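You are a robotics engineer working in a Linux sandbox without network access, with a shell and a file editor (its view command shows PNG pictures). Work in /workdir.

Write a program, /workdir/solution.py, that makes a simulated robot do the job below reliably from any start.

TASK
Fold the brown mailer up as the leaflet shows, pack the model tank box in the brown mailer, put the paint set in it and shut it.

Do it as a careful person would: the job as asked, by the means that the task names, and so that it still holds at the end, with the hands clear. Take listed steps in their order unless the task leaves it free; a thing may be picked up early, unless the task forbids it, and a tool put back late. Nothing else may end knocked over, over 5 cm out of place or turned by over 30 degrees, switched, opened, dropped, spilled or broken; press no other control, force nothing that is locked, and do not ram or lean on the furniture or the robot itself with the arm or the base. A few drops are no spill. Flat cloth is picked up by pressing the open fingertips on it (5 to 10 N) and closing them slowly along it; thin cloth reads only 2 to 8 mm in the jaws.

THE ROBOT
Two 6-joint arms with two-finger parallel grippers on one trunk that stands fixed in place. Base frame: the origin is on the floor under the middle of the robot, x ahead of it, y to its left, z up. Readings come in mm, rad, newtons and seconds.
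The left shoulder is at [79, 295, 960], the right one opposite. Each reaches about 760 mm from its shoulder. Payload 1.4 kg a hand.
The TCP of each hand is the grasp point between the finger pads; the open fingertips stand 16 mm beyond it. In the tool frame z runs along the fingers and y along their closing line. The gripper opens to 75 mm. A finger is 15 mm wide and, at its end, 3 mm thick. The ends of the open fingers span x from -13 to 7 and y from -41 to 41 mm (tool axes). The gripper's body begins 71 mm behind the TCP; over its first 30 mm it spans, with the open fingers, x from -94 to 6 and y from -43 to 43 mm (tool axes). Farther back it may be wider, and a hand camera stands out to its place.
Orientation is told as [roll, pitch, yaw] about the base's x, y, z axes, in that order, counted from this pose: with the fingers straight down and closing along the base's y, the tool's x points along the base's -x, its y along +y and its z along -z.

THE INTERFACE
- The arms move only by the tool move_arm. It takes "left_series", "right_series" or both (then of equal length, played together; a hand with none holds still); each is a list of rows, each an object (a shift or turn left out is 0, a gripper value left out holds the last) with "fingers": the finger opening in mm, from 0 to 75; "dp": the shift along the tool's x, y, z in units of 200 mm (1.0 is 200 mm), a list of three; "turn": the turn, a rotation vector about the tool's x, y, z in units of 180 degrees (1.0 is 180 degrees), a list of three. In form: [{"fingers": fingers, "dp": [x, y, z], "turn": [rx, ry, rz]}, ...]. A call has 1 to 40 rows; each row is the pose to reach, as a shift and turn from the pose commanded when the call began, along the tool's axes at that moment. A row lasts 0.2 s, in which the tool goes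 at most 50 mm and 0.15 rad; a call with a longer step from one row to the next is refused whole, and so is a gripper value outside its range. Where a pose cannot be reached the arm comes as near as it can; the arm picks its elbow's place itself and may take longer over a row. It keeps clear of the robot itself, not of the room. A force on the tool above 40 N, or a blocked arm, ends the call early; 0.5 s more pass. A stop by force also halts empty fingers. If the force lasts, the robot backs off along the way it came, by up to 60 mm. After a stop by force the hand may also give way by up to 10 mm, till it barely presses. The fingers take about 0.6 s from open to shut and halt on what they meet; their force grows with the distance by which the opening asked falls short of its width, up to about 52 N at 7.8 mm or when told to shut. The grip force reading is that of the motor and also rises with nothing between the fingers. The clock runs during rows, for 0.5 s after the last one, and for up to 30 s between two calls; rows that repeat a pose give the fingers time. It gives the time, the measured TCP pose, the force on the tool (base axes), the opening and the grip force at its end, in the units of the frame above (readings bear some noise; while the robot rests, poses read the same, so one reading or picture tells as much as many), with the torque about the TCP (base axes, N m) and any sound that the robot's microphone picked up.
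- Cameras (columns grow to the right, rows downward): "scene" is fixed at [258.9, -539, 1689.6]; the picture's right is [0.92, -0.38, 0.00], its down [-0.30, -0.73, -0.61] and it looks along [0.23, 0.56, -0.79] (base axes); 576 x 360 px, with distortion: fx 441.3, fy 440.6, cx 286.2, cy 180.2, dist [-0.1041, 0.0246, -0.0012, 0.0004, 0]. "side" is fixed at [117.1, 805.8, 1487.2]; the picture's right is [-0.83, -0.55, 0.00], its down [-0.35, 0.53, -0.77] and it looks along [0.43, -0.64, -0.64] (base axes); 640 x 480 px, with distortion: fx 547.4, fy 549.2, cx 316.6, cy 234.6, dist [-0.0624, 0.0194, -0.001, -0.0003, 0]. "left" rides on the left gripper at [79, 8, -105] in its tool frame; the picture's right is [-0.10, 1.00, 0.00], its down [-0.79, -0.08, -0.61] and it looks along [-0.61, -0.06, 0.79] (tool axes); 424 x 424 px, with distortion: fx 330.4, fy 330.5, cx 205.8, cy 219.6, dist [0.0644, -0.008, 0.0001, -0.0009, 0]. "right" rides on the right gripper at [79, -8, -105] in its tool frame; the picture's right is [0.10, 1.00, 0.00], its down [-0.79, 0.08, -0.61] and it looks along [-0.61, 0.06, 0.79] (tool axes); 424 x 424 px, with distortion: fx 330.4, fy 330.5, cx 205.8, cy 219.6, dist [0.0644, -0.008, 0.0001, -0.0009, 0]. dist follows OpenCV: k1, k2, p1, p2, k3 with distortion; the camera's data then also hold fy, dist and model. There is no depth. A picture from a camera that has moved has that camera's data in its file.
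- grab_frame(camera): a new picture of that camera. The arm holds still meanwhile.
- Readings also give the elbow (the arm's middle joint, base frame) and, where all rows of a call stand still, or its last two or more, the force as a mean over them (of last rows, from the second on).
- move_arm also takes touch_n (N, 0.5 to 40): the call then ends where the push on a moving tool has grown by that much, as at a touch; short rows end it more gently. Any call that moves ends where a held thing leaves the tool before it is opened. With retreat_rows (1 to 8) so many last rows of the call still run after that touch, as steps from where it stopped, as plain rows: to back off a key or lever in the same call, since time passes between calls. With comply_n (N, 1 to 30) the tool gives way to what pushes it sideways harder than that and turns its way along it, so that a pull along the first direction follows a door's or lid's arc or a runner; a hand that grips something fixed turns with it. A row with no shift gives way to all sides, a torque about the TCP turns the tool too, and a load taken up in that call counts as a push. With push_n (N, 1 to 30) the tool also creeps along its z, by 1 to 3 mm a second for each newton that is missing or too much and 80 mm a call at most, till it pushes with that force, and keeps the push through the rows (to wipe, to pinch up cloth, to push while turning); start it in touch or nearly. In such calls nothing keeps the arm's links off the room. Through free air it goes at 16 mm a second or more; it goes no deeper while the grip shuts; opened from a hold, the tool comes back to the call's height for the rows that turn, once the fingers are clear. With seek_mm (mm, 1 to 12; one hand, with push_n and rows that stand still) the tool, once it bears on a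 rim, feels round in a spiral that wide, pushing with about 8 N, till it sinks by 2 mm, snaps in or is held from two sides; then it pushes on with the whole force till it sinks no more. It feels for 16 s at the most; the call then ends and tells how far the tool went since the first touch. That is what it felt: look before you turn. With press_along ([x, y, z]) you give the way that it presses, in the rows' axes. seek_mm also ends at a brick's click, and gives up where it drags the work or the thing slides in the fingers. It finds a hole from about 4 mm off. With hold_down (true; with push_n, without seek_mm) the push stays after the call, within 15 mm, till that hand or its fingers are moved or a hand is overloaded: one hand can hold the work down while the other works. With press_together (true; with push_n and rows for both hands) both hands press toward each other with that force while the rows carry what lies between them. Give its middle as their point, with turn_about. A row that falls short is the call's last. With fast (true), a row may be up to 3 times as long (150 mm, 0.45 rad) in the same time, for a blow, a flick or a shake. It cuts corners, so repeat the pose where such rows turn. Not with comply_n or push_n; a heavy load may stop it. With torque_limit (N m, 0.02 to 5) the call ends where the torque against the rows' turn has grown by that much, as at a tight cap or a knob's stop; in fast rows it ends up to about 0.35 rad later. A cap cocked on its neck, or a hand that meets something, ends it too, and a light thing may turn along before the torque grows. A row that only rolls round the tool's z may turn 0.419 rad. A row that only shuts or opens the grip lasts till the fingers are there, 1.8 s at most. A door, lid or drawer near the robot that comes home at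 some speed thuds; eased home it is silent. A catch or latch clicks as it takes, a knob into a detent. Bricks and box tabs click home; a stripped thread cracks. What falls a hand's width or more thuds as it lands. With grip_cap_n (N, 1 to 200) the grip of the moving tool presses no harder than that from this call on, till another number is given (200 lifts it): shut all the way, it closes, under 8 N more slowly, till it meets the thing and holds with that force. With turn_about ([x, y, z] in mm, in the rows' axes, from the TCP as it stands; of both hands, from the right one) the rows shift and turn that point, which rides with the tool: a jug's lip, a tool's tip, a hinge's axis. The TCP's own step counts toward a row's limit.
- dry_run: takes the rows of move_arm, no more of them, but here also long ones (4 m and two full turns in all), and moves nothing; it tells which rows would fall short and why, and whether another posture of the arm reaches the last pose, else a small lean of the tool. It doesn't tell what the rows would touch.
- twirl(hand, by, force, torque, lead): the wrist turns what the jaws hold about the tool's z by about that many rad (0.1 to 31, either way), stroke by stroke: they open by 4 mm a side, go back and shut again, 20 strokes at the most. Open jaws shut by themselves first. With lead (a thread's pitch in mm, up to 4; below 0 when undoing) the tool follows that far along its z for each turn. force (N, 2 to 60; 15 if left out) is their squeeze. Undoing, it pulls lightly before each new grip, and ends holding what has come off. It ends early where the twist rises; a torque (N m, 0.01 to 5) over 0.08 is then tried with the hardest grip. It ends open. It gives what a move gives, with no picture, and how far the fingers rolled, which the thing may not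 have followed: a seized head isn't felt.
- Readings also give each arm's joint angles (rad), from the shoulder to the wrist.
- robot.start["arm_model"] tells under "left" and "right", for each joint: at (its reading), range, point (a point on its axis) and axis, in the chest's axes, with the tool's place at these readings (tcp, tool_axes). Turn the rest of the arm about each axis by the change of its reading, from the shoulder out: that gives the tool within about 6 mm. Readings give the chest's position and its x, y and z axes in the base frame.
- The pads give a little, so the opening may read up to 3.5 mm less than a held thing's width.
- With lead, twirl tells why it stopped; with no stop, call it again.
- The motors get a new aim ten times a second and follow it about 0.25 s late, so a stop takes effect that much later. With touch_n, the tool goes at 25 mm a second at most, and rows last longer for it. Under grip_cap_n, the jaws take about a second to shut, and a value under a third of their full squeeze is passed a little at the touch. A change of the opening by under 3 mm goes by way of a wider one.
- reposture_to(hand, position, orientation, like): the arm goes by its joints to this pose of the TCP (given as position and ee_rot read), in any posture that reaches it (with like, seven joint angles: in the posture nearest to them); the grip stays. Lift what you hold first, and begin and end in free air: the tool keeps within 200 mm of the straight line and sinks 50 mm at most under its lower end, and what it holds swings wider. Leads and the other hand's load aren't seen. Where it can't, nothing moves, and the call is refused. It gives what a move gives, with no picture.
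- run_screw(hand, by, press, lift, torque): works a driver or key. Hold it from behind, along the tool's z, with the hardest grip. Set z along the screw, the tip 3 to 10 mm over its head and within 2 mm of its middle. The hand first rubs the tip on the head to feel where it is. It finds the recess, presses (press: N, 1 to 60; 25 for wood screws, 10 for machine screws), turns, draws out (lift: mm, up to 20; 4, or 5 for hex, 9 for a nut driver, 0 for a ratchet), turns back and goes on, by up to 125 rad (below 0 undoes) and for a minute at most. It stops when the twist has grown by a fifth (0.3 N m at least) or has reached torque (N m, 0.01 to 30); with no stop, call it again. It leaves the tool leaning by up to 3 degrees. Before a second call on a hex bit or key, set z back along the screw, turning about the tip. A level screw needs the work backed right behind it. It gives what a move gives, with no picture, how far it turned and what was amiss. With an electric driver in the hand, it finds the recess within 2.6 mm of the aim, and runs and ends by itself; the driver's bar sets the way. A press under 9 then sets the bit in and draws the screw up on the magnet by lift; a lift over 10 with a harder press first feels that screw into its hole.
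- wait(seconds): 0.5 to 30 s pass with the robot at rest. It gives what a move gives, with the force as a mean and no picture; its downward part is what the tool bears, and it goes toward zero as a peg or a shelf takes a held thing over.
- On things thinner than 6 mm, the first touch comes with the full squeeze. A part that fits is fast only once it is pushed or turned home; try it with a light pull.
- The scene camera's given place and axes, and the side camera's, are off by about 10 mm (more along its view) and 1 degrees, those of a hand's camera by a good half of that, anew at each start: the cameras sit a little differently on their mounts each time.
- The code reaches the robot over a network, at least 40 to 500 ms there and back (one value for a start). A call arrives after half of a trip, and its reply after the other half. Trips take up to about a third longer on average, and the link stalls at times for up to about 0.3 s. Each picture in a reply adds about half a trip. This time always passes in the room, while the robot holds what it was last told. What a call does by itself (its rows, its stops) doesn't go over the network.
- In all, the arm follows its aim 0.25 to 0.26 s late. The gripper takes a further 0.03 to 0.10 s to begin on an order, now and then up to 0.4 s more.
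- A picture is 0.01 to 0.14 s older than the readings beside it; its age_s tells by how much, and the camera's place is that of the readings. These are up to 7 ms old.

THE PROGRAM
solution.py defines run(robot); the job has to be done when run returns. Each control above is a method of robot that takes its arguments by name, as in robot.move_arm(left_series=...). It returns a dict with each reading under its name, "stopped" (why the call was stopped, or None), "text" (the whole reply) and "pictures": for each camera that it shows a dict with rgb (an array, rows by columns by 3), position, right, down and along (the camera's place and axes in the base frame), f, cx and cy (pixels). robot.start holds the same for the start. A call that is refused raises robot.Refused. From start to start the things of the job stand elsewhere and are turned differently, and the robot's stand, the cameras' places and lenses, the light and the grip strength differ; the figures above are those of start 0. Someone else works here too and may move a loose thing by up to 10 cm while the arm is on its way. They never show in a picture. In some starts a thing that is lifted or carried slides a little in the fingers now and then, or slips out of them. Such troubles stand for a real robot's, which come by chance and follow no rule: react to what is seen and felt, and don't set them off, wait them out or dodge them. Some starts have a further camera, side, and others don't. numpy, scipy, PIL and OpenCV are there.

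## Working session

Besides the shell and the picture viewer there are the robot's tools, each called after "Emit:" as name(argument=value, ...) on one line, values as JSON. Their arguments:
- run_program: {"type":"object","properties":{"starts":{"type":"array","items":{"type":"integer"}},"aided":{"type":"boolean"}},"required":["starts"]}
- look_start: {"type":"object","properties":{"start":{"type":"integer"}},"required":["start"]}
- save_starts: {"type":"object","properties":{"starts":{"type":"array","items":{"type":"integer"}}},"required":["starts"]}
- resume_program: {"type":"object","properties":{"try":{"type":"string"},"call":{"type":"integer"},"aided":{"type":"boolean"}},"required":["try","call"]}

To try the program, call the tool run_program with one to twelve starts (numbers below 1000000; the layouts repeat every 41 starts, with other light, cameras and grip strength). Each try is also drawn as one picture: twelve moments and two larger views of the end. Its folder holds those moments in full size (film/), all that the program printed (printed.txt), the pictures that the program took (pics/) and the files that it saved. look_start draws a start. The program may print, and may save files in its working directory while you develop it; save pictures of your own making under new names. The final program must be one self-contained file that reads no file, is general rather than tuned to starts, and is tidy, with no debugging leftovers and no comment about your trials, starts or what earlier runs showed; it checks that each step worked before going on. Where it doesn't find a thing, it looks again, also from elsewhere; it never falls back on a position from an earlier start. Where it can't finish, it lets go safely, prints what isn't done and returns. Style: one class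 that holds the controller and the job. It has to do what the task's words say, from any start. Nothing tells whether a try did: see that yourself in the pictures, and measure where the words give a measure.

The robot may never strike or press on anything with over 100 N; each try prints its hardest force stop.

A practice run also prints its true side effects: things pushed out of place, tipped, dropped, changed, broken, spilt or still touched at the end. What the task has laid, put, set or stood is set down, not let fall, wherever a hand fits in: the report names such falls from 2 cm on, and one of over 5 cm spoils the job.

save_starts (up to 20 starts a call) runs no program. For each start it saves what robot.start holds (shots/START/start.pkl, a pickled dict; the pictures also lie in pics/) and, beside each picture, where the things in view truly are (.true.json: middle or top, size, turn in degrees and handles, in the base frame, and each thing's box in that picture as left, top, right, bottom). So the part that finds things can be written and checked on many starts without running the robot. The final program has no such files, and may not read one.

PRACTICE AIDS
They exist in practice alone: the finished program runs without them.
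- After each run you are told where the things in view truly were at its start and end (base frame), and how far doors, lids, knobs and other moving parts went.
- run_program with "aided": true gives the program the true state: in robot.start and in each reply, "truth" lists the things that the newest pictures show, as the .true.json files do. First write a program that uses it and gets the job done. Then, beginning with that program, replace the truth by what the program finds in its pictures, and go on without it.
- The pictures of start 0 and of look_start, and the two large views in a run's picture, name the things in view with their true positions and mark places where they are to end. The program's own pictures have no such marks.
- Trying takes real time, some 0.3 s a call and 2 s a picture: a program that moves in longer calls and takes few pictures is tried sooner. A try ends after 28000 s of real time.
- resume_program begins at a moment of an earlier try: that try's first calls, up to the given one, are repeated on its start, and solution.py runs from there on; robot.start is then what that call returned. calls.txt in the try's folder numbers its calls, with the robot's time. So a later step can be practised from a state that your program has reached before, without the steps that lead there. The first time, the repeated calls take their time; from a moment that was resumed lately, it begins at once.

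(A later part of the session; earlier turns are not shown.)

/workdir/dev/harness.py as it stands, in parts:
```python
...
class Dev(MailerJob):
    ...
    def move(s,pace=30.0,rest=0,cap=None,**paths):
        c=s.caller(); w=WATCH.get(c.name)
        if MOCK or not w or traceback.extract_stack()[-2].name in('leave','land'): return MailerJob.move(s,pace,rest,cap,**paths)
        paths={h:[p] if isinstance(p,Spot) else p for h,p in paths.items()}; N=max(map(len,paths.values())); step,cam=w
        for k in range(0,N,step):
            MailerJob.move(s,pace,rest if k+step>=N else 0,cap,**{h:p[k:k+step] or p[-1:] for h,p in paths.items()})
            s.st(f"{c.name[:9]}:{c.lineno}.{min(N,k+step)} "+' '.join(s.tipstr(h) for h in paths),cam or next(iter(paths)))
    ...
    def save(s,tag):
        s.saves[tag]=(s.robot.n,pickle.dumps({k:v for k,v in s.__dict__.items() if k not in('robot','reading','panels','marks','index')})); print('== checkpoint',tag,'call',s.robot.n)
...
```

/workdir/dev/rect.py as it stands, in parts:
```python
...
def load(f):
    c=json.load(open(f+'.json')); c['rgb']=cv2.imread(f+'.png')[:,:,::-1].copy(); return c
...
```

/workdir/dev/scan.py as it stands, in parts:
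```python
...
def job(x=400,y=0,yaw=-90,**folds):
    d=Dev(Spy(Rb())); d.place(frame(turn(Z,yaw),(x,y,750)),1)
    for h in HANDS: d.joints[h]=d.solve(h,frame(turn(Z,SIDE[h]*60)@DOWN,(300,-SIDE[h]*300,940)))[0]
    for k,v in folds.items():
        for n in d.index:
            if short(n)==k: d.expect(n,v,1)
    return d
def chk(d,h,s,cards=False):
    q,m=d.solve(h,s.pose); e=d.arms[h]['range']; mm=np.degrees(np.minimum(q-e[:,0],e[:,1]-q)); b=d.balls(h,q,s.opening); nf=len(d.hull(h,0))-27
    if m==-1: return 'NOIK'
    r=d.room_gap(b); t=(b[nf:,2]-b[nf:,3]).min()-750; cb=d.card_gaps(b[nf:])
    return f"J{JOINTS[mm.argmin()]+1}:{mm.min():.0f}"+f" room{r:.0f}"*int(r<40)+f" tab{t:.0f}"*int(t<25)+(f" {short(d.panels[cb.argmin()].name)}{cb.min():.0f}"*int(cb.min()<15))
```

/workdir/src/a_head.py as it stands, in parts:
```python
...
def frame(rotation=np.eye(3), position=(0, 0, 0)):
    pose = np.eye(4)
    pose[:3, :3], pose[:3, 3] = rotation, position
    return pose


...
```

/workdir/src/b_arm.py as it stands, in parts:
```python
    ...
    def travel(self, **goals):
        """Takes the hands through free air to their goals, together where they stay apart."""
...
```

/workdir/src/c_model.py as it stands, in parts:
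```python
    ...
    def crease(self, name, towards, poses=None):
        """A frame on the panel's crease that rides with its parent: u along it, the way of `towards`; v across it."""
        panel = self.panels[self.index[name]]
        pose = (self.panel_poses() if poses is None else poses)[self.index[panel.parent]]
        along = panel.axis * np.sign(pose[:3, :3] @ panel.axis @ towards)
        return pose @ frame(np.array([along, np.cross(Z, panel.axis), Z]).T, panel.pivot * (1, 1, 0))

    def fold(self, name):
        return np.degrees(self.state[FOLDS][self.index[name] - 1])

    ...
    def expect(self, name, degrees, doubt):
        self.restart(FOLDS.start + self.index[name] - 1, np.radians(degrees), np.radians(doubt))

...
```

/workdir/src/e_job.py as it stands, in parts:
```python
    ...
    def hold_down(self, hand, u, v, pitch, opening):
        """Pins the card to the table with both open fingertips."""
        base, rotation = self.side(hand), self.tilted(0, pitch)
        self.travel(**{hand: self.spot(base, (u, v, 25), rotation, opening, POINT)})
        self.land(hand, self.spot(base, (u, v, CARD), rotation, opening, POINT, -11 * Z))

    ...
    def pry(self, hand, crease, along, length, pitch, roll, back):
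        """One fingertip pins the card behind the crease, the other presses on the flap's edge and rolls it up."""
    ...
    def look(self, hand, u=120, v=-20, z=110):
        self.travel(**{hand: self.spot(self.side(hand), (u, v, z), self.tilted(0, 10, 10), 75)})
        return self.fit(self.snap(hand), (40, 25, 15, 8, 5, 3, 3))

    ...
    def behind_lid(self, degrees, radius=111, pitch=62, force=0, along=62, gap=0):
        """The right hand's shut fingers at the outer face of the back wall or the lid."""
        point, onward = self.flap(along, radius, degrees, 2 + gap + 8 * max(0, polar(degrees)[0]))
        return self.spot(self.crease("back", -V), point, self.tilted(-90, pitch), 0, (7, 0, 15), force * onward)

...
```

```bash
cd /workdir; cat src/e_job.py src/z_tail.py dev/t1.py
```

```text
    # ------------------------------------------------------------------ small moves

    @staticmethod
    def tilted(yaw, pitch, roll=0, swing=0):
        """Tool axes: fingers down and the camera `yaw` degrees from +u; the wrist then leant to +u, to -v, swung about z."""
        return turn(Z, swing) @ turn(U, roll) @ turn(V, pitch) @ turn(Z, yaw) @ np.diag([1.0, -1.0, -1.0])

    @staticmethod
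    def flap(along, radius, degrees, outside=0.0):
        """A point of a panel folded that far, in its crease's frame, and the way that folds it further."""
        c, s = polar(degrees)
        return np.array([along, radius * c + outside * s, CARD / 2 + radius * s - outside * c]), np.array([0, -s, c])

    def supposing(self, **folds):
        """The panels' poses if these creases stood at these angles."""
        kept = self.state.copy()
        for name, degrees in folds.items():
            self.state[FOLDS.start + self.index[name.replace("_", " ")] - 1] = np.radians(degrees)
        poses, self.state = self.panel_poses(), kept
        return poses

    def outside(self, base, name, u, v, depth, folds):
        """A point off the panel's outer face (u, v as on the blank's right half) and its inward normal, in that frame."""
        pose = inverse(base) @ self.supposing(**folds)[self.index[name]]
        return carry(pose, (-u if name.startswith("left") else u, v, -depth)), pose[:3, 2]

    def park(self, *hands):
        self.travel(**{hand: Spot(frame(turn(Z, SIDE[hand] * 60) @ DOWN, (300, -SIDE[hand] * 300, 940)), 75, np.zeros(6))
                       for hand in hands})

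    def hold_down(self, hand, u, v, pitch, opening):
        """Pins the card to the table with both open fingertips."""
        base, rotation = self.side(hand), self.tilted(0, pitch)
        self.travel(**{hand: self.spot(base, (u, v, 25), rotation, opening, POINT)})
        self.land(hand, self.spot(base, (u, v, CARD), rotation, opening, POINT, -11 * Z))

    def lift_off(self, hand, rise=30):
        self.leave(hand, self.here(hand, rise * Z))

    def pry(self, hand, crease, along, length, pitch, roll, back):
        """One fingertip pins the card behind the crease, the other presses on the flap's edge and rolls it up."""
        span, point = length + back, np.array([along, -back, CARD])
        opening = min(75, span + 7)

        def spot(roll, opening, gap, push=-12 * Z, rise=0):
            return self.spot(crease, point + rise * Z, self.tilted(0, pitch, roll), opening, near_pad(gap), push)

        self.travel(**{hand: spot(-3, opening, opening, 0 * Z, 20)})
        self.settle(hand)
        point[2] += self.land(hand, spot(-3, opening, opening))
        self.move(cap=13, rest=3, **{hand: spot(-3, span - 15, span - 2)})
        self.move(**{hand: spot(roll, span - 15, self.reading[hand + "_opening"])})
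        self.grip(hand, 75, cap=200)
        self.lift_off(hand)

    def drag(self, target):
        """Slides the blank to the target under two fingertips."""
        now = self.box()
        spin = np.degrees(rotvec(target[:3, :3] @ now[:3, :3].T))[2]
        middle = (now[:3, 3] + target[:3, 3]) / 2
        hand = "left" if middle[1] > 0 else "right"
        way = (self.arms[hand]["points"][0] - middle) * SIDE[hand]
        bearing = np.degrees(np.arctan2(way[1], way[0]))
        first, last = (self.side(hand, frame(turn(Z, bearing + part * spin), pose[:3, 3]))
                       for part, pose in ((-0.5, now), (0.5, target)))
        rotation, point, press = self.tilted(0, 15), CARD * Z, -9 * Z
        self.travel(**{hand: self.spot(first, 25 * Z, rotation, 75, POINT)})
        point = point + Z * self.land(hand, self.spot(first, point, rotation, 75, POINT, press))
        pull = 4 * unit(-carry(inverse(last), now[:3, 3]))
        for _ in range(3):
            self.move(pace=15, rest=1, **{hand: self.spot(last, point, rotation, 75, POINT, press + pull)})
            miss = carry(inverse(last) @ self.tool(hand), POINT) * (1, 1, 0)
            if np.linalg.norm(miss) < 5:
                break
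            pull = pull - 0.12 * miss
        self.lift_off(hand)
        self.place(target, 10)
        return hand

    def look(self, hand, u=120, v=-20, z=110):
        self.travel(**{hand: self.spot(self.side(hand), (u, v, z), self.tilted(0, 10, 10), 75)})
        return self.fit(self.snap(hand), (40, 25, 15, 8, 5, 3, 3))

    def calibrate(self):
        """Each hand looks at the flat blank from several postures, which gives its joint zeros and its camera's mount."""
        base = frame(turn(Z, -90), self.box()[:3, 3])
        views = [((110, 0, 120), 0, 10, 15), ((95, -10, 90), -80, 15, 15), ((110, 20, 80), 0, 35, -25),
                 ((110, 0, 90), -45, 5, 35), ((100, 30, 110), 30, 30, 25)]
        for n, (point, *angles) in enumerate(views):
            self.travel(**{hand: self.spot(self.side(hand, base), point, self.tilted(*angles), 75) for hand in HANDS})
            for hand in HANDS:
                shot = self.snap(hand)
                self.learn_fingertips(shot)
                self.fit(shot, (45, 35, 25, 15, 8, 5, 3, 3) if n < 2 else (20, 12, 6, 3, 3))

    # ------------------------------------------------------------------ the long walls

    def swing_front(self):
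        """The right hand's far pad takes the front wall by its edge and swings it well past upright."""
        crease, start = self.crease("front", -V), self.fold("front")
        rotation, up = self.tilted(0, 35, -12), self.flap(0, 1, 78)[0] - self.flap(0, 0, 78)[0]
        shallow = min(14, self.flap(0, WALL, start, 1.5)[0][2] - 4)

        def spot(degrees, force=0, squeeze=0, shift=(0, 0, 0)):
            point, onward = self.flap(38, WALL if degrees <= 78 else 47, degrees, 1.5)
            if degrees <= 78:
                point = point - up * np.interp(degrees, (30, 78), (shallow, 14))
            push = force * onward + squeeze * np.cross(U, onward)
            return self.spot(crease, point + shift, rotation, 45, far_pad(45), push)

        self.travel(right=spot(start, shift=(0, 10, 22)))
        self.move(pace=10, right=spot(start, shift=(0, 7, 0)))
        self.settle("right")
        self.move(pace=8, right=[spot(degrees, 3.5 * min(1, (degrees - start) / 25), np.interp(degrees, (30, 60), (3, 0)))
                                 for degrees in np.linspace(start, 78, 7)])
        self.move(pace=10, rest=1, right=[spot(degrees, 3.5) for degrees in (90, 102, 114, 125)])
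        self.move(pace=12, right=[spot(110, 2), spot(95, 1), spot(80), spot(62), spot(62, shift=(0, 8, 35))])
        self.expect("front", 68, 10)

    def lift_back(self):
        """The right hand takes the lid by its wing and lifts it until the back wall's crease gives."""
        crease = self.crease("right wing", -U)

        def under(v, z, gap=45, opening=45, force=0):
            return self.spot(crease, (-12, v, z), self.tilted(0, 20, WING - 90), opening, far_pad(gap), -force * V)

        def holding(back, lid, force):
            poses = self.supposing(back=back, lid=lid)
            spot = self.spot(self.crease("right wing", -U - Z, poses), self.flap(-12, 33, WING, 1.5)[0],
                             self.tilted(0, 20 - 0.65 * back, WING - 90), 0, far_pad(3))
            return spot._replace(wrench=np.r_[force * poses[self.index["back"]][:3, 2], 0, 0, 0])

        self.travel(right=under(66, 28))
        self.move(pace=10, right=under(61, 5))
        self.settle("right")
        self.move(pace=6, right=[under(46, 5), under(40, 7, force=0.5), under(30, 11, force=1), under(28, 13, force=1)])
        self.move(pace=8, cap=14, rest=4, right=[under(28, 14, 20, 20), under(29, 15, 3, 0)])
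        if self.reading["right_opening"] < 0.8:
            raise Trouble("the fingers missed the lid's wing")
        self.move(pace=15, right=[holding(back, min(back / 3, 8), min(1, back / 20)) for back in range(10, 71, 10)])
        self.move(pace=15, right=[holding(55, 4, 0.6), holding(34, 0, 0)])
        self.grip("right", 30, cap=200, rest=2)
        self.move(right=Spot(self.here("right").pose @ frame(position=-45 * Z), 30, np.zeros(6)))
        self.expect("back", 30, 10)

    def behind_lid(self, degrees, radius=111, pitch=62, force=0, along=62, gap=0):
        """The right hand's shut fingers at the outer face of the back wall or the lid."""
        point, onward = self.flap(along, radius, degrees, 2 + gap + 8 * max(0, polar(degrees)[0]))
        return self.spot(self.crease("back", -V), point, self.tilted(-90, pitch), 0, (7, 0, 15), force * onward)

    def press_back(self, force):
        """Pushes the back wall over and presses it far down, so that it springs back to nearly upright."""
        start = self.fold("back")
        self.travel(right=self.behind_lid(start, along=147, gap=-10))
        self.move(pace=15, right=[self.behind_lid(start, along=102, gap=10), self.behind_lid(start, gap=14)])
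        self.move(pace=15, right=[self.behind_lid(b, force=min(1, (b - start) / 20)) for b in np.linspace(start, 85, 5)])
        down = [(96, 100, 62, 1.3), (107, 88, 58, 1.6), (118, 72, 50, 2.2), (128, 54, 42, 3), (137, 46, 38, 4.5),
                (144, 44, 35, 8), (150, 43, 35, 12), (154, 42, 35, force)]
        self.move(pace=10, rest=1, right=[self.behind_lid(*row) for row in down])
        up = [(146, 46, 35, 6), (138, 52, 38, 2.5), (125, 58, 45, 1.5), (110, 66, 54, 0.8), (95, 72, 62), (80, 75, 62),
              (80, 85, 62, 0, 150, 10)]
        self.move(pace=12, right=[self.behind_lid(*row) for row in up])
        self.expect("back", 86, 6)
        for hand in HANDS:
            self.expect(f"{hand} back ear", -18, 10)

    def nudge_back(self):
        """Brings the back wall as far forward as its crease will keep it."""
        start = self.fold("back")
        self.travel(right=self.behind_lid(start, along=150, gap=16))
        self.move(pace=15, right=[self.behind_lid(start, gap=16)] + [self.behind_lid(b, force=0.5) for b in (85, 99)]
                  + [self.behind_lid(84, gap=10), self.behind_lid(84, along=150, gap=12)])
        self.expect("back", 86, 3)

    def on_front(self, hand, gap=3, opening=0, press=0, rise=0, roll=0):
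        """The hand astride the front wall; with a roll, the mailer is tipped up about that hand's side."""
        base = self.side(hand) @ frame(position=88 * U) @ frame(turn(V, roll), (0, 0, rise)) @ frame(position=-88 * U)
        return self.spot(base, (38, -49.5 + min(4, gap - 3), CARD), self.tilted(0, 33), opening, far_pad(gap), -press * Z)

    def hold_front(self, hand):
        """Stands the front wall upright between the fingers, which from then on hold the whole mailer."""
        self.travel(**{hand: self.on_front(hand, 52, 52, rise=75)})
        self.move(pace=15, **{hand: self.on_front(hand, 52, 52, rise=15)})
        self.settle(hand)
        self.land(hand, self.on_front(hand, 52, 52, 6))
        self.move(pace=4, cap=200, rest=3, **{hand: [self.on_front(hand, gap, gap, 6) for gap in (40, 30, 20, 12)]
                                              + [self.on_front(hand, press=6)]})
        if not 0.8 < self.reading[hand + "_opening"] < 6:
            raise Trouble("the fingers missed the front wall")
        self.expect("front", 90, 2)

    def drop_front(self, hand):
        self.leave(hand)
        self.grip(hand, 24, rest=2)
        self.lift_off(hand, 80)

    # ------------------------------------------------------------------ the sides

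    def fold_ear(self, hand, wall):
        """The shut fingers stroke the ear round, low down, until it lies against its wall."""
        base, name = self.side(hand), f"{hand} {wall} ear"
        start = self.fold(name)

        def spot(degrees, force=0, gap=0, shift=(0, 0, 0)):
            point, onward = self.outside(base, name, np.interp(degrees, (20, 60), (128, 125)), 65 if wall == "back" else -65,
                                         gap + 2 + 3 * abs(polar(degrees)[1]), {name: degrees})
            rotation = self.tilted(*(np.interp(degrees, (0, 25, 50, 90), angles) for angles in EAR_TILTS[wall]))
            return self.spot(base, np.r_[point[:2], 15] + shift, rotation, 0, (3, 0, 15), force * onward * (1, 1, 0))

        self.travel(**{hand: spot(start, gap=14, shift=(30, 0, 35))})
        self.move(pace=12, **{hand: spot(start, gap=14)})
        self.settle(hand)
        self.move(pace=10, rest=1, **{hand: [spot(degrees, np.interp(degrees - start, (0, 20, 190), (0, 1, 1.8)))
                                             for degrees in np.linspace(start, 170, 11)]})
        self.move(pace=12, **{hand: [spot(150, 0.8), spot(125, 0.3), spot(100), spot(80), spot(70, 0, 5, (25, 0, 25))]})
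        self.expect(name, 92, 10)

    def roll_side(self, hand):
        """Sweeps the side flap up and over the ears, then pinches it and draws it down until its tab clicks."""
        crease, holder = self.crease(hand + " outer", -U), OTHER[hand]

        def spot(point, axis=90, gap=0, opening=None, push=(0, 0, 0)):
            return self.spot(crease, point, self.tilted(0, 25, axis - 90), gap if opening is None else opening,
                             (2, gap / 2 + 2, 15.3), push)

        def flap(outer, top, inner, radius):
            folds = {hand + " outer": outer, hand + " top": top, hand + " inner": inner}
            return self.outside(crease, hand + " inner", 156 + radius, -10, 0, folds)

        self.travel(**{hand: spot((10, 142, 30), 40)})
        self.move(pace=10, **{hand: spot((10, 140, 7), 40), holder: self.on_front(holder, rise=2, roll=4)})
        self.settle(hand)
        self.move(pace=8, **{hand: spot((10, 116, 7), 40)})
        self.move(pace=8, **{holder: self.on_front(holder, press=7)})
        sweep = []
        for folds in ((15, 6, 6), (40, 10, 10), (65, 14, 14), (86, 20, 20), (88, 40, 38), (88, 55, 45)):
            point, onward = flap(*folds, 42)
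            if sum(folds) < 53:
                point = flap(*folds, 60)[0] - 20 * np.r_[0, polar(53)]
            sweep.append(spot(point, np.clip(sum(folds) - 30, 40, 90), 70 * (sum(folds) > 160), push=0.7 * onward))
        self.move(pace=15, **{hand: sweep})
        down = [flap(*folds, 45)[0] for folds in ((88, 65, 60), (90, 75, 72), (90, 85, 82))]
        self.move(pace=10, rest=2, **{hand: [spot(point, gap=min(70, -0.5 - point[1])) for point in down]
                                      + [spot((10, -10, 28), gap=gap) for gap in (16, 12)]})
        self.move(pace=10, rest=5, cap=200, **{hand: spot((10, -10, 28), gap=9, opening=0)})
        self.grip(hand, 0, cap=4, rest=3)
        self.move(pace=4, rest=2, **{hand: spot((10, -10, 6), gap=9, opening=0)})
        self.leave(hand)
        self.grip(hand, 28, cap=200, rest=2)
        self.lift_off(hand, 80)
        for name, degrees in (("outer", 90), ("top", 80), ("inner", 98), ("front ear", 90), ("back ear", 90)):
            self.expect(f"{hand} {name}", degrees, 5)


def run(robot):
    MailerJob(robot).run()
WATCH.update(swing_front=(7,None),lift_back=(4,None),press_back=(8,None),hold_front=(3,None),fold_ear=(6,None),roll_side=(3,None),nudge_back=(3,None))
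def script(d):
    if MOCK: d.place(frame(turn(Z,-83),(359,-21,750)),20)
    d.sync(20); m=None if MOCK else d.T()['brown mailer']['centre']; d.calibrate()
    if m: d.bias=tuple(d.state[POSE][3:5]-m[:2]); print('bias',np.array(d.bias))
    d.park('left','right'); y=min(d.box()[1,3]+60,0)
    for k in range(2):
        h=d.drag(frame(turn(Z,-90),(400,y,750))); d.look(h); d.park(h)
        if MOCK or abs(d.state[38]+np.pi/2)<.08: break
    d.save('placed')
    d.hold_down('left',45,4,38,62)
    for k in range(3):
        d.pry('right',d.crease('front',-V),35,WALL,35,36,8); d.expect('front',10,5); d.look('right')
        if d.fold('front')>7: break
    d.swing_front(); d.look('right'); d.save('front')
    for k in range(3):
        d.pry('right',d.crease('right wing',-U),-12,53,40,40,13); d.expect('right wing',10,5); d.look('right',170,120)
        if d.fold('right wing')>7: break
    d.save('wing')
    d.lift_back(); d.lift_off('left'); d.hold_down('left',178,0,40,75); d.look('right'); d.save('lifted')
    d.press_back(17); d.look('right'); d.lift_off('left'); d.save('back')
    for h in ('right','left'):
        d.hold_front(OTHER[h]); d.look(h); d.save('held'+h[0])
        d.fold_ear(h,'back'); d.look(h); d.fold_ear(h,'front'); d.look(h); d.save('ears'+h[0])
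        if h=='right': d.nudge_back(); d.look(h)
        d.roll_side(h); d.look(h); d.save('side'+h[0]); d.drop_front(OTHER[h]); d.park(OTHER[h])
```

```bash
cd /workdir; cat dev/harness.py dev/mk.py dev/mock.py dev/go.sh dev/p.sh dev/scan.py; cat dev/common.py
```

```text
import pickle,base64,zlib,time,traceback,sys
np.set_printoptions(precision=1,suppress=True,linewidth=220)
TN={'front':'front wall','back':'back wall','lid':'lid','tuck':'tuck flap'}
for _h in HANDS: TN.update({f'{_h} {a}':f'{_h} {b}' for a,b in(('front ear','front ear'),('back ear','back ear'),('outer','outer wall'),('top','wall top'),('inner','inner wall'),('wing','lid wing'))})
def short(n): return ''.join(w[0] for w in n.split()) if ' ' in n else n
READ=[]; WATCH={}
class Spy:
    def __init__(s,robot,n=0): s.r=robot; s.n=n; s.start=robot.start; s.Refused=robot.Refused; s.truth=robot.start.get('truth',[])
    def __getattr__(s,k):
        def f(**kw):
            r=getattr(s.r,k)(**kw); s.n+=1; s.truth=r.get('truth',s.truth); READ.append((s.n,k,{a:b for a,b in r.items() if a not in('pictures','truth')}))
            for l in r['text'].split('\n'):
                if k!='grab_frame' and k!='dry_run' and (not l.startswith(('left_','right_','chest','clock','stopped: no','stopped: None')) and 'joints allow' not in l and 'stops so far' not in l and l.strip()): print('  TXT',s.n,l[:200])
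            return r
        return f
class Dev(MailerJob):
    log=[]; saves={}; bias=(2,2.5); last={}; cheat=True
    def T(s): return {t['name'].replace('brown mailer ',''):t for t in s.robot.truth}
    def now(s):
        T=s.T(); m=T.get('brown mailer'); v={short(n):T[t]['now'] for n,t in TN.items() if t in T}
        if m: v.update(x=m['centre'][0],y=m['centre'][1],yaw=m['yaw'],tilt=m['tilt'])
        return v
    def st(s,tag='',cam=None,full=False):
        if MOCK: return
        for c in ([cam] if isinstance(cam,str) else cam or []): s.snap(c)
        v=s.now(); ch={k:x for k,x in v.items() if abs(x-(0 if full else s.last.get(k,0)))>1.4}; s.last.update(ch)
        print(f"[{s.robot.n} t{s.reading['clock']:.0f}]",tag,' '.join(f"{k}={x:.0f}" for k,x in ch.items()))
    def sync(s,doubt=2):
        if MOCK: return
        T=s.T(); m=T.get('brown mailer')
        if m: s.place(frame(turn(Z,m['yaw']),np.add(m['centre'],(*s.bias,0))),doubt)
        for n,t in TN.items():
            if t in T: s.expect(n,T[t]['now'],.5)
    def tipstr(s,h):
        B=inverse(s.side(h)); p=carry(B@s.tool(h),TIP); w=carry(B@s.here(h).pose,TIP); f=lambda x:','.join(f'{y:.0f}' for y in x)
        return f"{h[0]}({f(p)}) m({f(p-w)}) F({f(B[:3,:3]@s.reading[h+'_contact_force'])}) g{s.reading[h+'_opening']:.1f}/{s.reading[h+'_grip_force']:.0f}"
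    def caller(s):
        return [f for f in traceback.extract_stack()[:-2] if f.name not in('move','land','leave','lift_off','grip','<listcomp>','spot')][-1]
    def move(s,pace=30.0,rest=0,cap=None,**paths):
        c=s.caller(); w=WATCH.get(c.name)
        if MOCK or not w or traceback.extract_stack()[-2].name in('leave','land'): return MailerJob.move(s,pace,rest,cap,**paths)
        paths={h:[p] if isinstance(p,Spot) else p for h,p in paths.items()}; N=max(map(len,paths.values())); step,cam=w
        for k in range(0,N,step):
            MailerJob.move(s,pace,rest if k+step>=N else 0,cap,**{h:p[k:k+step] or p[-1:] for h,p in paths.items()})
            s.st(f"{c.name[:9]}:{c.lineno}.{min(N,k+step)} "+' '.join(s.tipstr(h) for h in paths),cam or next(iter(paths)))
    def look(s,hand,u=120,v=-20,z=110):
        if not s.cheat: return MailerJob.look(s,hand,u,v,z)
        s.travel(**{hand:s.spot(s.side(hand),(u,v,z),s.tilted(0,10,10),75)}); s.st('LOOK '+s.caller().name,hand); s.sync(); return True
    def snap(s,camera):
        shot=MailerJob.snap(s,camera); r=s.reading
        s.log.append(dict(n=s.robot.n,camera=camera,shot={k:v for k,v in shot.items() if k in('camera','pose','rgb','focal','centre','dist','joints','opening')},truth=s.robot.truth,state=s.state.copy(),spread=s.spread.copy(),opening=dict(s.opening),joints=dict(s.joints),read={h:s.read_joints(h) for h in HANDS},bias=s.bias,where=[f.name for f in traceback.extract_stack()[-6:-1]]))
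        return shot
    def resync(s):
        if MOCK: return
        for h in HANDS:
            P=s.aim[h]
            if P[2,3]>900 and not s.wrench[h].any():
                s.reading=s.robot.reposture_to(hand=h,position=P[:3,3].tolist(),orientation=Rotation.from_matrix(P[:3,:3]@DOWN).as_euler('xyz').tolist())
    def save(s,tag):
        s.saves[tag]=(s.robot.n,pickle.dumps({k:v for k,v in s.__dict__.items() if k not in('robot','reading','panels','marks','index')})); print('== checkpoint',tag,'call',s.robot.n)
def run(robot):
    d=Dev(Spy(robot)); t=time.time()
    if STATE: d.__dict__.update(pickle.loads(zlib.decompress(base64.b64decode(STATE)))); d.robot.n=CALL; d.resync()
    try: script(d)
    except Trouble as e: print('TROUBLE',e); print(''.join(traceback.format_tb(e.__traceback__)[1:4])); d.st('at trouble',HANDS,True)
    finally:
        if not MOCK: pickle.dump(d.saves,open('saves.pkl','wb')); pickle.dump(READ,open('read.pkl','wb')); pickle.dump((d.log,robot.start.get('arm_model')),open('log.pkl','wb')); print('real s',round(time.time()-t))
"mk.py script [run tag] -> solution.py"
import sys,glob,pickle,zlib,base64
src=''.join(open(f).read() for f in sorted(glob.glob('/workdir/src/[a-y]_*.py')))
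if sys.argv[1]=='final': open('/workdir/solution.py','w').write(src+open('/workdir/src/z_tail.py').read()); sys.exit()
st='STATE=None;CALL=0'
if len(sys.argv)>2:
    d=glob.glob(f'/workdir/runs/{sys.argv[2]}*')[0]; n,b=pickle.load(open(d+'/saves.pkl','rb'))[sys.argv[3]]; st=f"STATE={base64.b64encode(zlib.compress(b))!r};CALL={n}"; print('resume',d,n)
open('/workdir/solution.py','w').write(src+'\nMOCK=False;'+st+'\n'+open('/workdir/dev/harness.py').read()+open('/workdir/dev/common.py').read()+open(f'/workdir/dev/{sys.argv[1]}.py').read())
"offline dry run of solution.py with perfect arms: prints margins per call"
import sys,pickle,numpy as np,traceback
G={}; exec(compile(open('/workdir/solution.py').read().replace('MOCK=False','MOCK=True'),'solution.py','exec'),G); globals().update({k:v for k,v in G.items() if not k.startswith('__')})
class Rb:
    class Refused(Exception): pass
    start=pickle.load(open('/workdir/shots/6/start.pkl','rb'))
def play(s,tracks,cap=None):
    N=len(next(iter(tracks.values()))); best={}; rep=[]
    for k in range(N):
        for h,t in tracks.items(): s.joints[h],s.opening[h],s.wrench[h]=t[k]
        for h in tracks:
            q=s.joints[h]; b=s.balls(h,q,s.opening[h]); g=s.gaps(h,q,s.opening[h]); e=s.arms[h]['range']; m=np.degrees(np.minimum(q-e[:,0],e[:,1]-q)); cg=s.card_gaps(b); nf=len(s.hull(h,0))-27
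            B=best.setdefault(h,dict(j=np.full(6,999.),g=np.full(4,999.),c=np.full(17,999.),cb=np.full(17,999.),t=999))
            B['j']=np.minimum(B['j'],m); B['g']=np.minimum(B['g'],g); B['c']=np.minimum(B['c'],cg); B['cb']=np.minimum(B['cb'],s.card_gaps(b[nf:])); B['t']=min(B['t'],(b[nf:,2]-b[nf:,3]).min()-750)
    f=[x for x in traceback.extract_stack() if x.filename=='solution.py' and x.name not in('move','travel','grip','run','park')][-1]
    for h,B in best.items():
        j=B['j'].argmin(); nm=lambda c,t:','.join(f"{short(s.panels[i].name)}:{c[i]:.0f}" for i in np.argsort(c)[:4] if c[i]<t)
        print(f"{f.name}:{f.lineno} {h[0]} n{N} J{JOINTS[j]+1}:{B['j'][j]:.0f}",f"room{B['g'][2]:.0f}"*int(B['g'][2]<40),f"ARM{B['g'][3]:.0f}"*int(B['g'][3]<40),f"bodytable{B['t']:.0f}"*int(B['t']<25),'fing',nm(B['c'],6),'| BODY '+nm(B['cb'],14) if B['cb'].min()<14 else '')
    s.reading=dict(s.reading); s.rows=getattr(s,'rows',0)+N+4
    for h in HANDS: s.reading[h+'_opening']=max(3,s.opening[h])
Dev.play=play; Dev.settle=lambda s,*h:None; Dev.read_joints=lambda s,h:s.joints[h] if hasattr(s,'joints') and h in s.joints else MailerJob.read_joints(s,h)
Dev.snap=lambda s,c:None; Dev.fit=lambda s,*a,**k:200; Dev.learn_fingertips=lambda s,*a:None
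if __name__=='__main__': G['run'](Rb())
cd /workdir; python dev/mk.py "$@" && python dev/mock.py | grep -E "TROUB|Error|File|room-|room1?[0-9] |ARM-|ARM1?[0-9] |J.:[0-9] |table-|table[0-9] |BODY"
cat /workdir/runs/$1*/printed.txt | cut -c1-200 | sed 's/(\[[0-9., -]*\], [-0-9.]*, 0)//; s/np.float64//'
import sys; sys.argv=['x']
exec(open('/workdir/dev/mock.py').read().split("if __name__")[0])
def job(x=400,y=0,yaw=-90,**folds):
    d=Dev(Spy(Rb())); d.place(frame(turn(Z,yaw),(x,y,750)),1)
    for h in HANDS: d.joints[h]=d.solve(h,frame(turn(Z,SIDE[h]*60)@DOWN,(300,-SIDE[h]*300,940)))[0]
    for k,v in folds.items():
        for n in d.index:
            if short(n)==k: d.expect(n,v,1)
    return d
def chk(d,h,s,cards=False):
    q,m=d.solve(h,s.pose); e=d.arms[h]['range']; mm=np.degrees(np.minimum(q-e[:,0],e[:,1]-q)); b=d.balls(h,q,s.opening); nf=len(d.hull(h,0))-27
    if m==-1: return 'NOIK'
    r=d.room_gap(b); t=(b[nf:,2]-b[nf:,3]).min()-750; cb=d.card_gaps(b[nf:])
    return f"J{JOINTS[mm.argmin()]+1}:{mm.min():.0f}"+f" room{r:.0f}"*int(r<40)+f" tab{t:.0f}"*int(t<25)+(f" {short(d.panels[cb.argmin()].name)}{cb.min():.0f}"*int(cb.min()<15))
def setf(d,**f):
    for k,v in f.items():
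        for n in d.index:
            if short(n)==k: d.expect(n,v,3)
X,Y=U,V
```

```bash
cd /workdir; python - <<'E'
import re
s=open('src/e_job.py').read()
s=s.replace("""        self.travel(right=self.behind_lid(start, along=147, gap=-10))
        self.move(pace=15, right=[self.behind_lid(start, along=102, gap=10), self.behind_lid(start, gap=14)])""",
"""        beside = self.behind_lid(start, along=147, gap=12)
        self.travel(right=beside._replace(pose=frame(position=30 * Z) @ beside.pose))
        self.move(pace=15, right=[beside, self.behind_lid(start, along=102, gap=10), self.behind_lid(start, gap=12)])""")
open('src/e_job.py','w').write(s)
s=open('dev/t1.py').read()
a="""    for k in range(3):
        d.pry('right',d.crease('right wing',-U),-12,53,40,40,13); d.expect('right wing',10,5); d.look('right',170,120)
        if d.fold('right wing')>7: break
    d.save('wing')
"""
s=s.replace(a,'').replace("    d.hold_down('left',45,4,38,62)\n",a+"    d.hold_down('left',45,4,38,62)\n")
open('dev/t1.py','w').write(s)
E
python dev/mk.py t1 && python dev/mock.py | cut -c1-150
```

```text
calibrate:715 l n14 J5:18    fing  
calibrate:715 r n14 J5:16    fing  
calibrate:715 l n12 J5:53    fing  
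calibrate:715 r n12 J4:54    fing  
calibrate:715 l n14 J5:24    fing  
calibrate:715 r n14 J5:21    fing  
calibrate:715 l n10 J5:30    fing  
calibrate:715 r n10 J5:27    fing  
calibrate:715 l n14 J7:30    fing  
calibrate:715 r n14 J7:24    fing  
script:959 l n11 J5:22    fing  
script:959 r n11 J5:22    fing  
drag:692 r n10 J5:26    fing  
land:218 r n5 J5:61    fing base:-2 
land:220 r n3 J5:64    fing base:-2 
drag:696 r n5 J5:57    fing base:-2,back:-2 
leave:225 r n6 J5:52    fing base:-2,back:-2 
look:929 r n10 J5:48    fing  
script:961 r n7 J5:22    fing  
== checkpoint placed call 0
pry:673 r n12 J5:27    fing  
land:218 r n4 J2:68   bodytable15 fing lid:-1,rw:6 | BODY ro:12
land:220 r n3 J2:68   bodytable15 fing lid:-1,rw:6 | BODY ro:12
pry:676 r n4 J2:68   bodytable16 fing rw:-2,lid:-1 | BODY ro:13
pry:677 r n7 J6:37   bodytable18 fing rw:-3,lid:-2 
pry:678 r n1 J6:37    fing lid:-4 
leave:225 r n5 J6:37    fing lid:-4 
look:929 r n14 J5:36    fing  
== checkpoint wing call 0
hold_down:659 l n9 J5:28    fing  
land:218 l n5 J6:55   bodytable22 fing base:-1 
land:220 l n3 J6:55   bodytable22 fing base:-1 
pry:673 r n9 J5:42  ARM36  fing  
land:218 r n4 J4:45  ARM31  fing base:-1,front:5 
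land:220 r n3 J4:45  ARM31  fing base:-1,front:5 
pry:676 r n4 J4:46  ARM32  fing front:-3,base:-1 
pry:677 r n6 J5:31  ARM32  fing front:-2,base:-2 
pry:678 r n1 J5:31  ARM34  fing base:-2 
leave:225 r n5 J5:26  ARM32  fing base:-2 
look:929 r n8 J5:30  ARM38  fing  
swing_front:736 r n9 J4:35 room39   fing  
swing_front:737 r n3 J4:34 room28   fing front:6 
swing_front:739 r n13 J4:36 room34   fing front:-2 
swing_front:741 r n5 J4:50    fing  
swing_front:742 r n11 J4:44    fing  
look:929 r n10 J5:40    fing  
== checkpoint front call 0
lift_back:758 r n18 J6:33    fing  
lift_back:759 r n3 J6:33    fing  
lift_back:761 r n8 J6:34    fing rw:-3 
lift_back:762 r n8 J6:35    fing rw:3 
lift_back:765 r n14 J6:30    fing  
lift_back:766 r n7 J6:29    fing  
lift_back:767 r n3 J6:29    fing  
lift_back:768 r n2 J6:27    fing  
leave:225 l n6 J6:55   bodytable22 fing base:-1 
hold_down:659 l n9 J7:37    fing  
land:218 l n5 J7:37   bodytable18 fing li:-1 
land:220 l n3 J7:37   bodytable18 fing li:-1 
look:929 r n14 J6:27    fing  
== checkpoint lifted call 0
TROUBLE the right hand cannot reach [ 565. -160.  826.]
  File "solution.py", line 974, in script
    d.press_back(17); d.look('right'); d.lift_off('left'); d.save('back')
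    ~~~~~~~~~~~~^^^^
  File "solution.py", line 780, in press_back
    self.travel(right=beside._replace(pose=frame(position=30 * Z) @ beside.pose))
    ~~~~~~~~~~~^^^^^^^^^^^^^^^^^^^^^^^^^^^^^^^^^^^^^^^^^^^^^^^^^^^^^^^^^^^^^^^^^^
  File "solution.py", line 382, in travel
    tracks = {hand: self.route(hand, goal) for hand, goal in goals.items()}
                    ~~~~~~~~~~^^^^^^^^^^^^
```

```bash
cd /workdir; grep -n "def back_over" -A32 dev/common_old2.py | head -80; cat dev/s16.py | head -40; grep -n "def tilted" -B1 -A5 dev/common_old2.py
```

```text
204:def back_over(d,A,end=153):
205-    C=d.crease('back',-SIDE[A]*Y); R=lambda p:d.tilted(-90,(V,p)); at=(7,0,15); b0=d.fold('back')
206-    S=lambda b,r,p,f=0,a=62,off=1.5:d.spot(C,flap(a,r,b,off),R(p),0,at,f*nrm(b))
207-    lo=lambda b,f=0,off=0,a=62:S(b,111,62,f,a,2+8*max(0,polar(b)[0])+off)
208-    d.travel(**{A:lo(b0,0,14,147)._replace(pose=frame(position=30*Z)@lo(b0,0,14,147).pose)}); d.move(pace=15,**{A:[lo(b0,0,10,102),lo(b0,0,14)]}); d.st('behind',A)
209-    d.move(pace=15,**{A:[lo(b,min(1,(b-b0)/20)) for b in np.linspace(b0,85,5)]}); d.st('85','side'); d.tip(A,at,'',C)
210-    for rows in (((96,100,62,1.3),(107,88,58,1.6)),((118,72,50,2.2),(128,56,42,3)),((137,50,38,4.5),(144,50,35,8)),((148,50,35,10),),((152,50,35,12),)):
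211-        d.move(pace=10,**{A:[S(*r) for r in rows]}); d.st(str(rows[-1]),'side'); d.tip(A,at,'',C)
212-    f=12
213-    for k in range(3):
214-        if MOCK or d.T()['back wall']['now']>end-1.5: break
215-        f+=2.5; d.move(pace=10,**{A:S(152,50,35,f)}); d.st(f'ff {f}','side'); d.tip(A,at,'',C)
216-    d.move(pace=10,**{A:[S(*r) for r in((146,50,35,6),(138,52,38,2.5),(125,58,45,1.5),(110,66,54,.8),(95,72,62,0),(80,75,62,0))]+[S(80,85,62,0,150,10)]}); d.st('free','side')
217-def nudge_front(d,h,to=112):
218-    C=d.crease('front',-SIDE[h]*Y); R=d.tilted(0,(V,40),(U,-8)); at=(3,0,15); w=d.fold('front')
219-    S=lambda th,off,f=0,dz=0:d.spot(C,flap(55,48,th,off)+[0,0,dz],R,0,at,f*nrm(th))
220-    d.travel(**{h:S(w,16,0,35)}); d.move(pace=12,**{h:S(w,14)})
221-    d.move(pace=10,**{h:[S(w,3),S(95,3,1),S(to,3,1.8)]}); d.st('nudged',h); d.tip(h,at,'',C)
222-    d.move(pace=10,**{h:[S(95,3,.5),S(82,8),S(82,8,0,35)]}); d.st('free',h)
223-def flatten(d,h,to=-22):
224-    C=d.crease(h+' wing',-Z); R=d.tilted(0,(V,42),(U,14)); at=(3,0,15); w=d.fold(h+' wing'); B=d.side(h); k=h[0]+'w'
225-    P=lambda phi,off:face(d,B,h+' wing',120,168,3+off,**{k:phi})
226-    S=lambda phi,off,f=0,dp=(0,0,0):d.spot(B,P(phi,off)[0]+dp,R,0,at,-f*P(phi,off)[1])
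227-    d.travel(**{h:S(w,16,0,(20,-10,25))}); d.move(pace=12,**{h:S(w,14)})
228-    d.move(pace=8,**{h:[S(w,2),S(to/2,2,.7),S(to,-3,1)]}); d.st('pushed',h); d.tip(h,at)
229-    d.move(pace=12,**{h:[S(0,12),S(0,12,0,(30,-15,10))]}); d.st('free',h)
230-def ear3(d,h,which,z=15,e=40,last=2.4):
231-    B=d.side(h); name=f'{h} {which} ear'; k=short(name); w=-1 if which=='front' else 1; e0=d.fold(name); at=(3,0,15)
232-    def R(x):
233-        y,p,l=[np.interp(x,(0,25,50,90),c) for c in((-35,-10,10,12),(51,49,47,46),(0,8,20,26))]
234-        return d.tilted(y,(V,p),(U,l)) if w>0 else d.tilted(0,(V,45),(U,4-6*np.clip((x-80)/60,0,1)))
235-    def S(x,f=0,off=0,dp=(0,0,0)):
236-        p,n=face(d,B,name,85+np.interp(x,(20,60),(43,e)),w*(50+z),-off-2-3*abs(polar(x)[1]),**{k:x}); p[2]=z
def script(d):
    A,B='right','left'; d.park(A); unhold(d,B); d.st('',B); d.sync()
    if MOCK: setf(d,front=88,rfe=-29,lfe=-29,ri=12,rw=11)
    back_lift(d,A,B); d.sync()
    if MOCK: setf(d,back=35,lid=0,rw=23)
    unhold(d,B); hold(d,B,178,0,pitch=40,g=75,F=11); d.st('held',B); d.sync(); d.save('b1')
    back_over(d,A); d.sync(); d.save('b2')
```

```bash
cd /workdir; cat > /tmp/a.py <<'E'
exec(open('/workdir/dev/scan.py').read())
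for x in (360,380,400,420):
  for y in (0,-100):
    d=job(x,y,back=30,front=68,rw=23)
    print(x,y,[chk(d,'right',d.behind_lid(30,along=a,gap=g)) for a,g in((147,12),(102,10),(62,12))],[chk(d,'right',d.behind_lid(b)) for b in (50,85)],[chk(d,'right',d.behind_lid(*r)) for r in((107,88,58),(128,54,42),(154,42,35))])
E
python /tmp/a.py; python - <<'E'
import pickle,numpy as np
s=pickle.load(open('/workdir/shots/6/start.pkl','rb'))
print(np.degrees(s['arm_model']['right']['range']).round())
print(np.round(s['arm_model']['right']['point']))
E
```

```text
360 0 ['J6:26', 'J6:26', 'J6:27 rw7'] ['J6:27', 'J6:28'] ['J6:32', 'J6:48', 'J6:55']
360 -100 ['NOIK', 'J5:10', 'J5:25 rw8'] ['J6:26', 'J6:26'] ['J6:30', 'J6:46', 'J6:53']
380 0 ['J5:20', 'J6:26', 'J6:27 rw7'] ['J6:27', 'J6:28'] ['J6:32', 'J6:48', 'J6:55']
380 -100 ['NOIK', 'NOIK', 'J5:12 rw7'] ['J5:23', 'J6:26'] ['J6:30', 'J6:46', 'J6:53']
400 0 ['NOIK', 'NOIK', 'J4:15 rw7'] ['J6:27', 'J6:28'] ['J6:32', 'J6:48', 'J6:55']
400 -100 ['NOIK', 'NOIK', 'NOIK'] ['J5:15', 'J6:26'] ['J6:30', 'J6:46', 'J5:53']
420 0 ['NOIK', 'NOIK', 'NOIK'] ['J6:27', 'J6:27'] ['J6:32', 'J6:48', 'J6:55']
420 -100 ['NOIK', 'NOIK', 'NOIK'] ['NOIK', 'J5:25'] ['J6:30', 'J5:46', 'J5:50']
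[[-148.  173.]
 [ -88.  118.]
 [   0.    0.]
 [   2.  175.]
 [ -88.   88.]
 [   2.  178.]
 [-118.  118.]]
[[  60. -300.  -41.]
 [  77. -289.    0.]
 [  77. -289.    0.]
 [ 152. -239.  248.]
 [ 362.  -99.  242.]
 [ 395.  -77.  168.]
 [ 362.  -99.  133.]]
```

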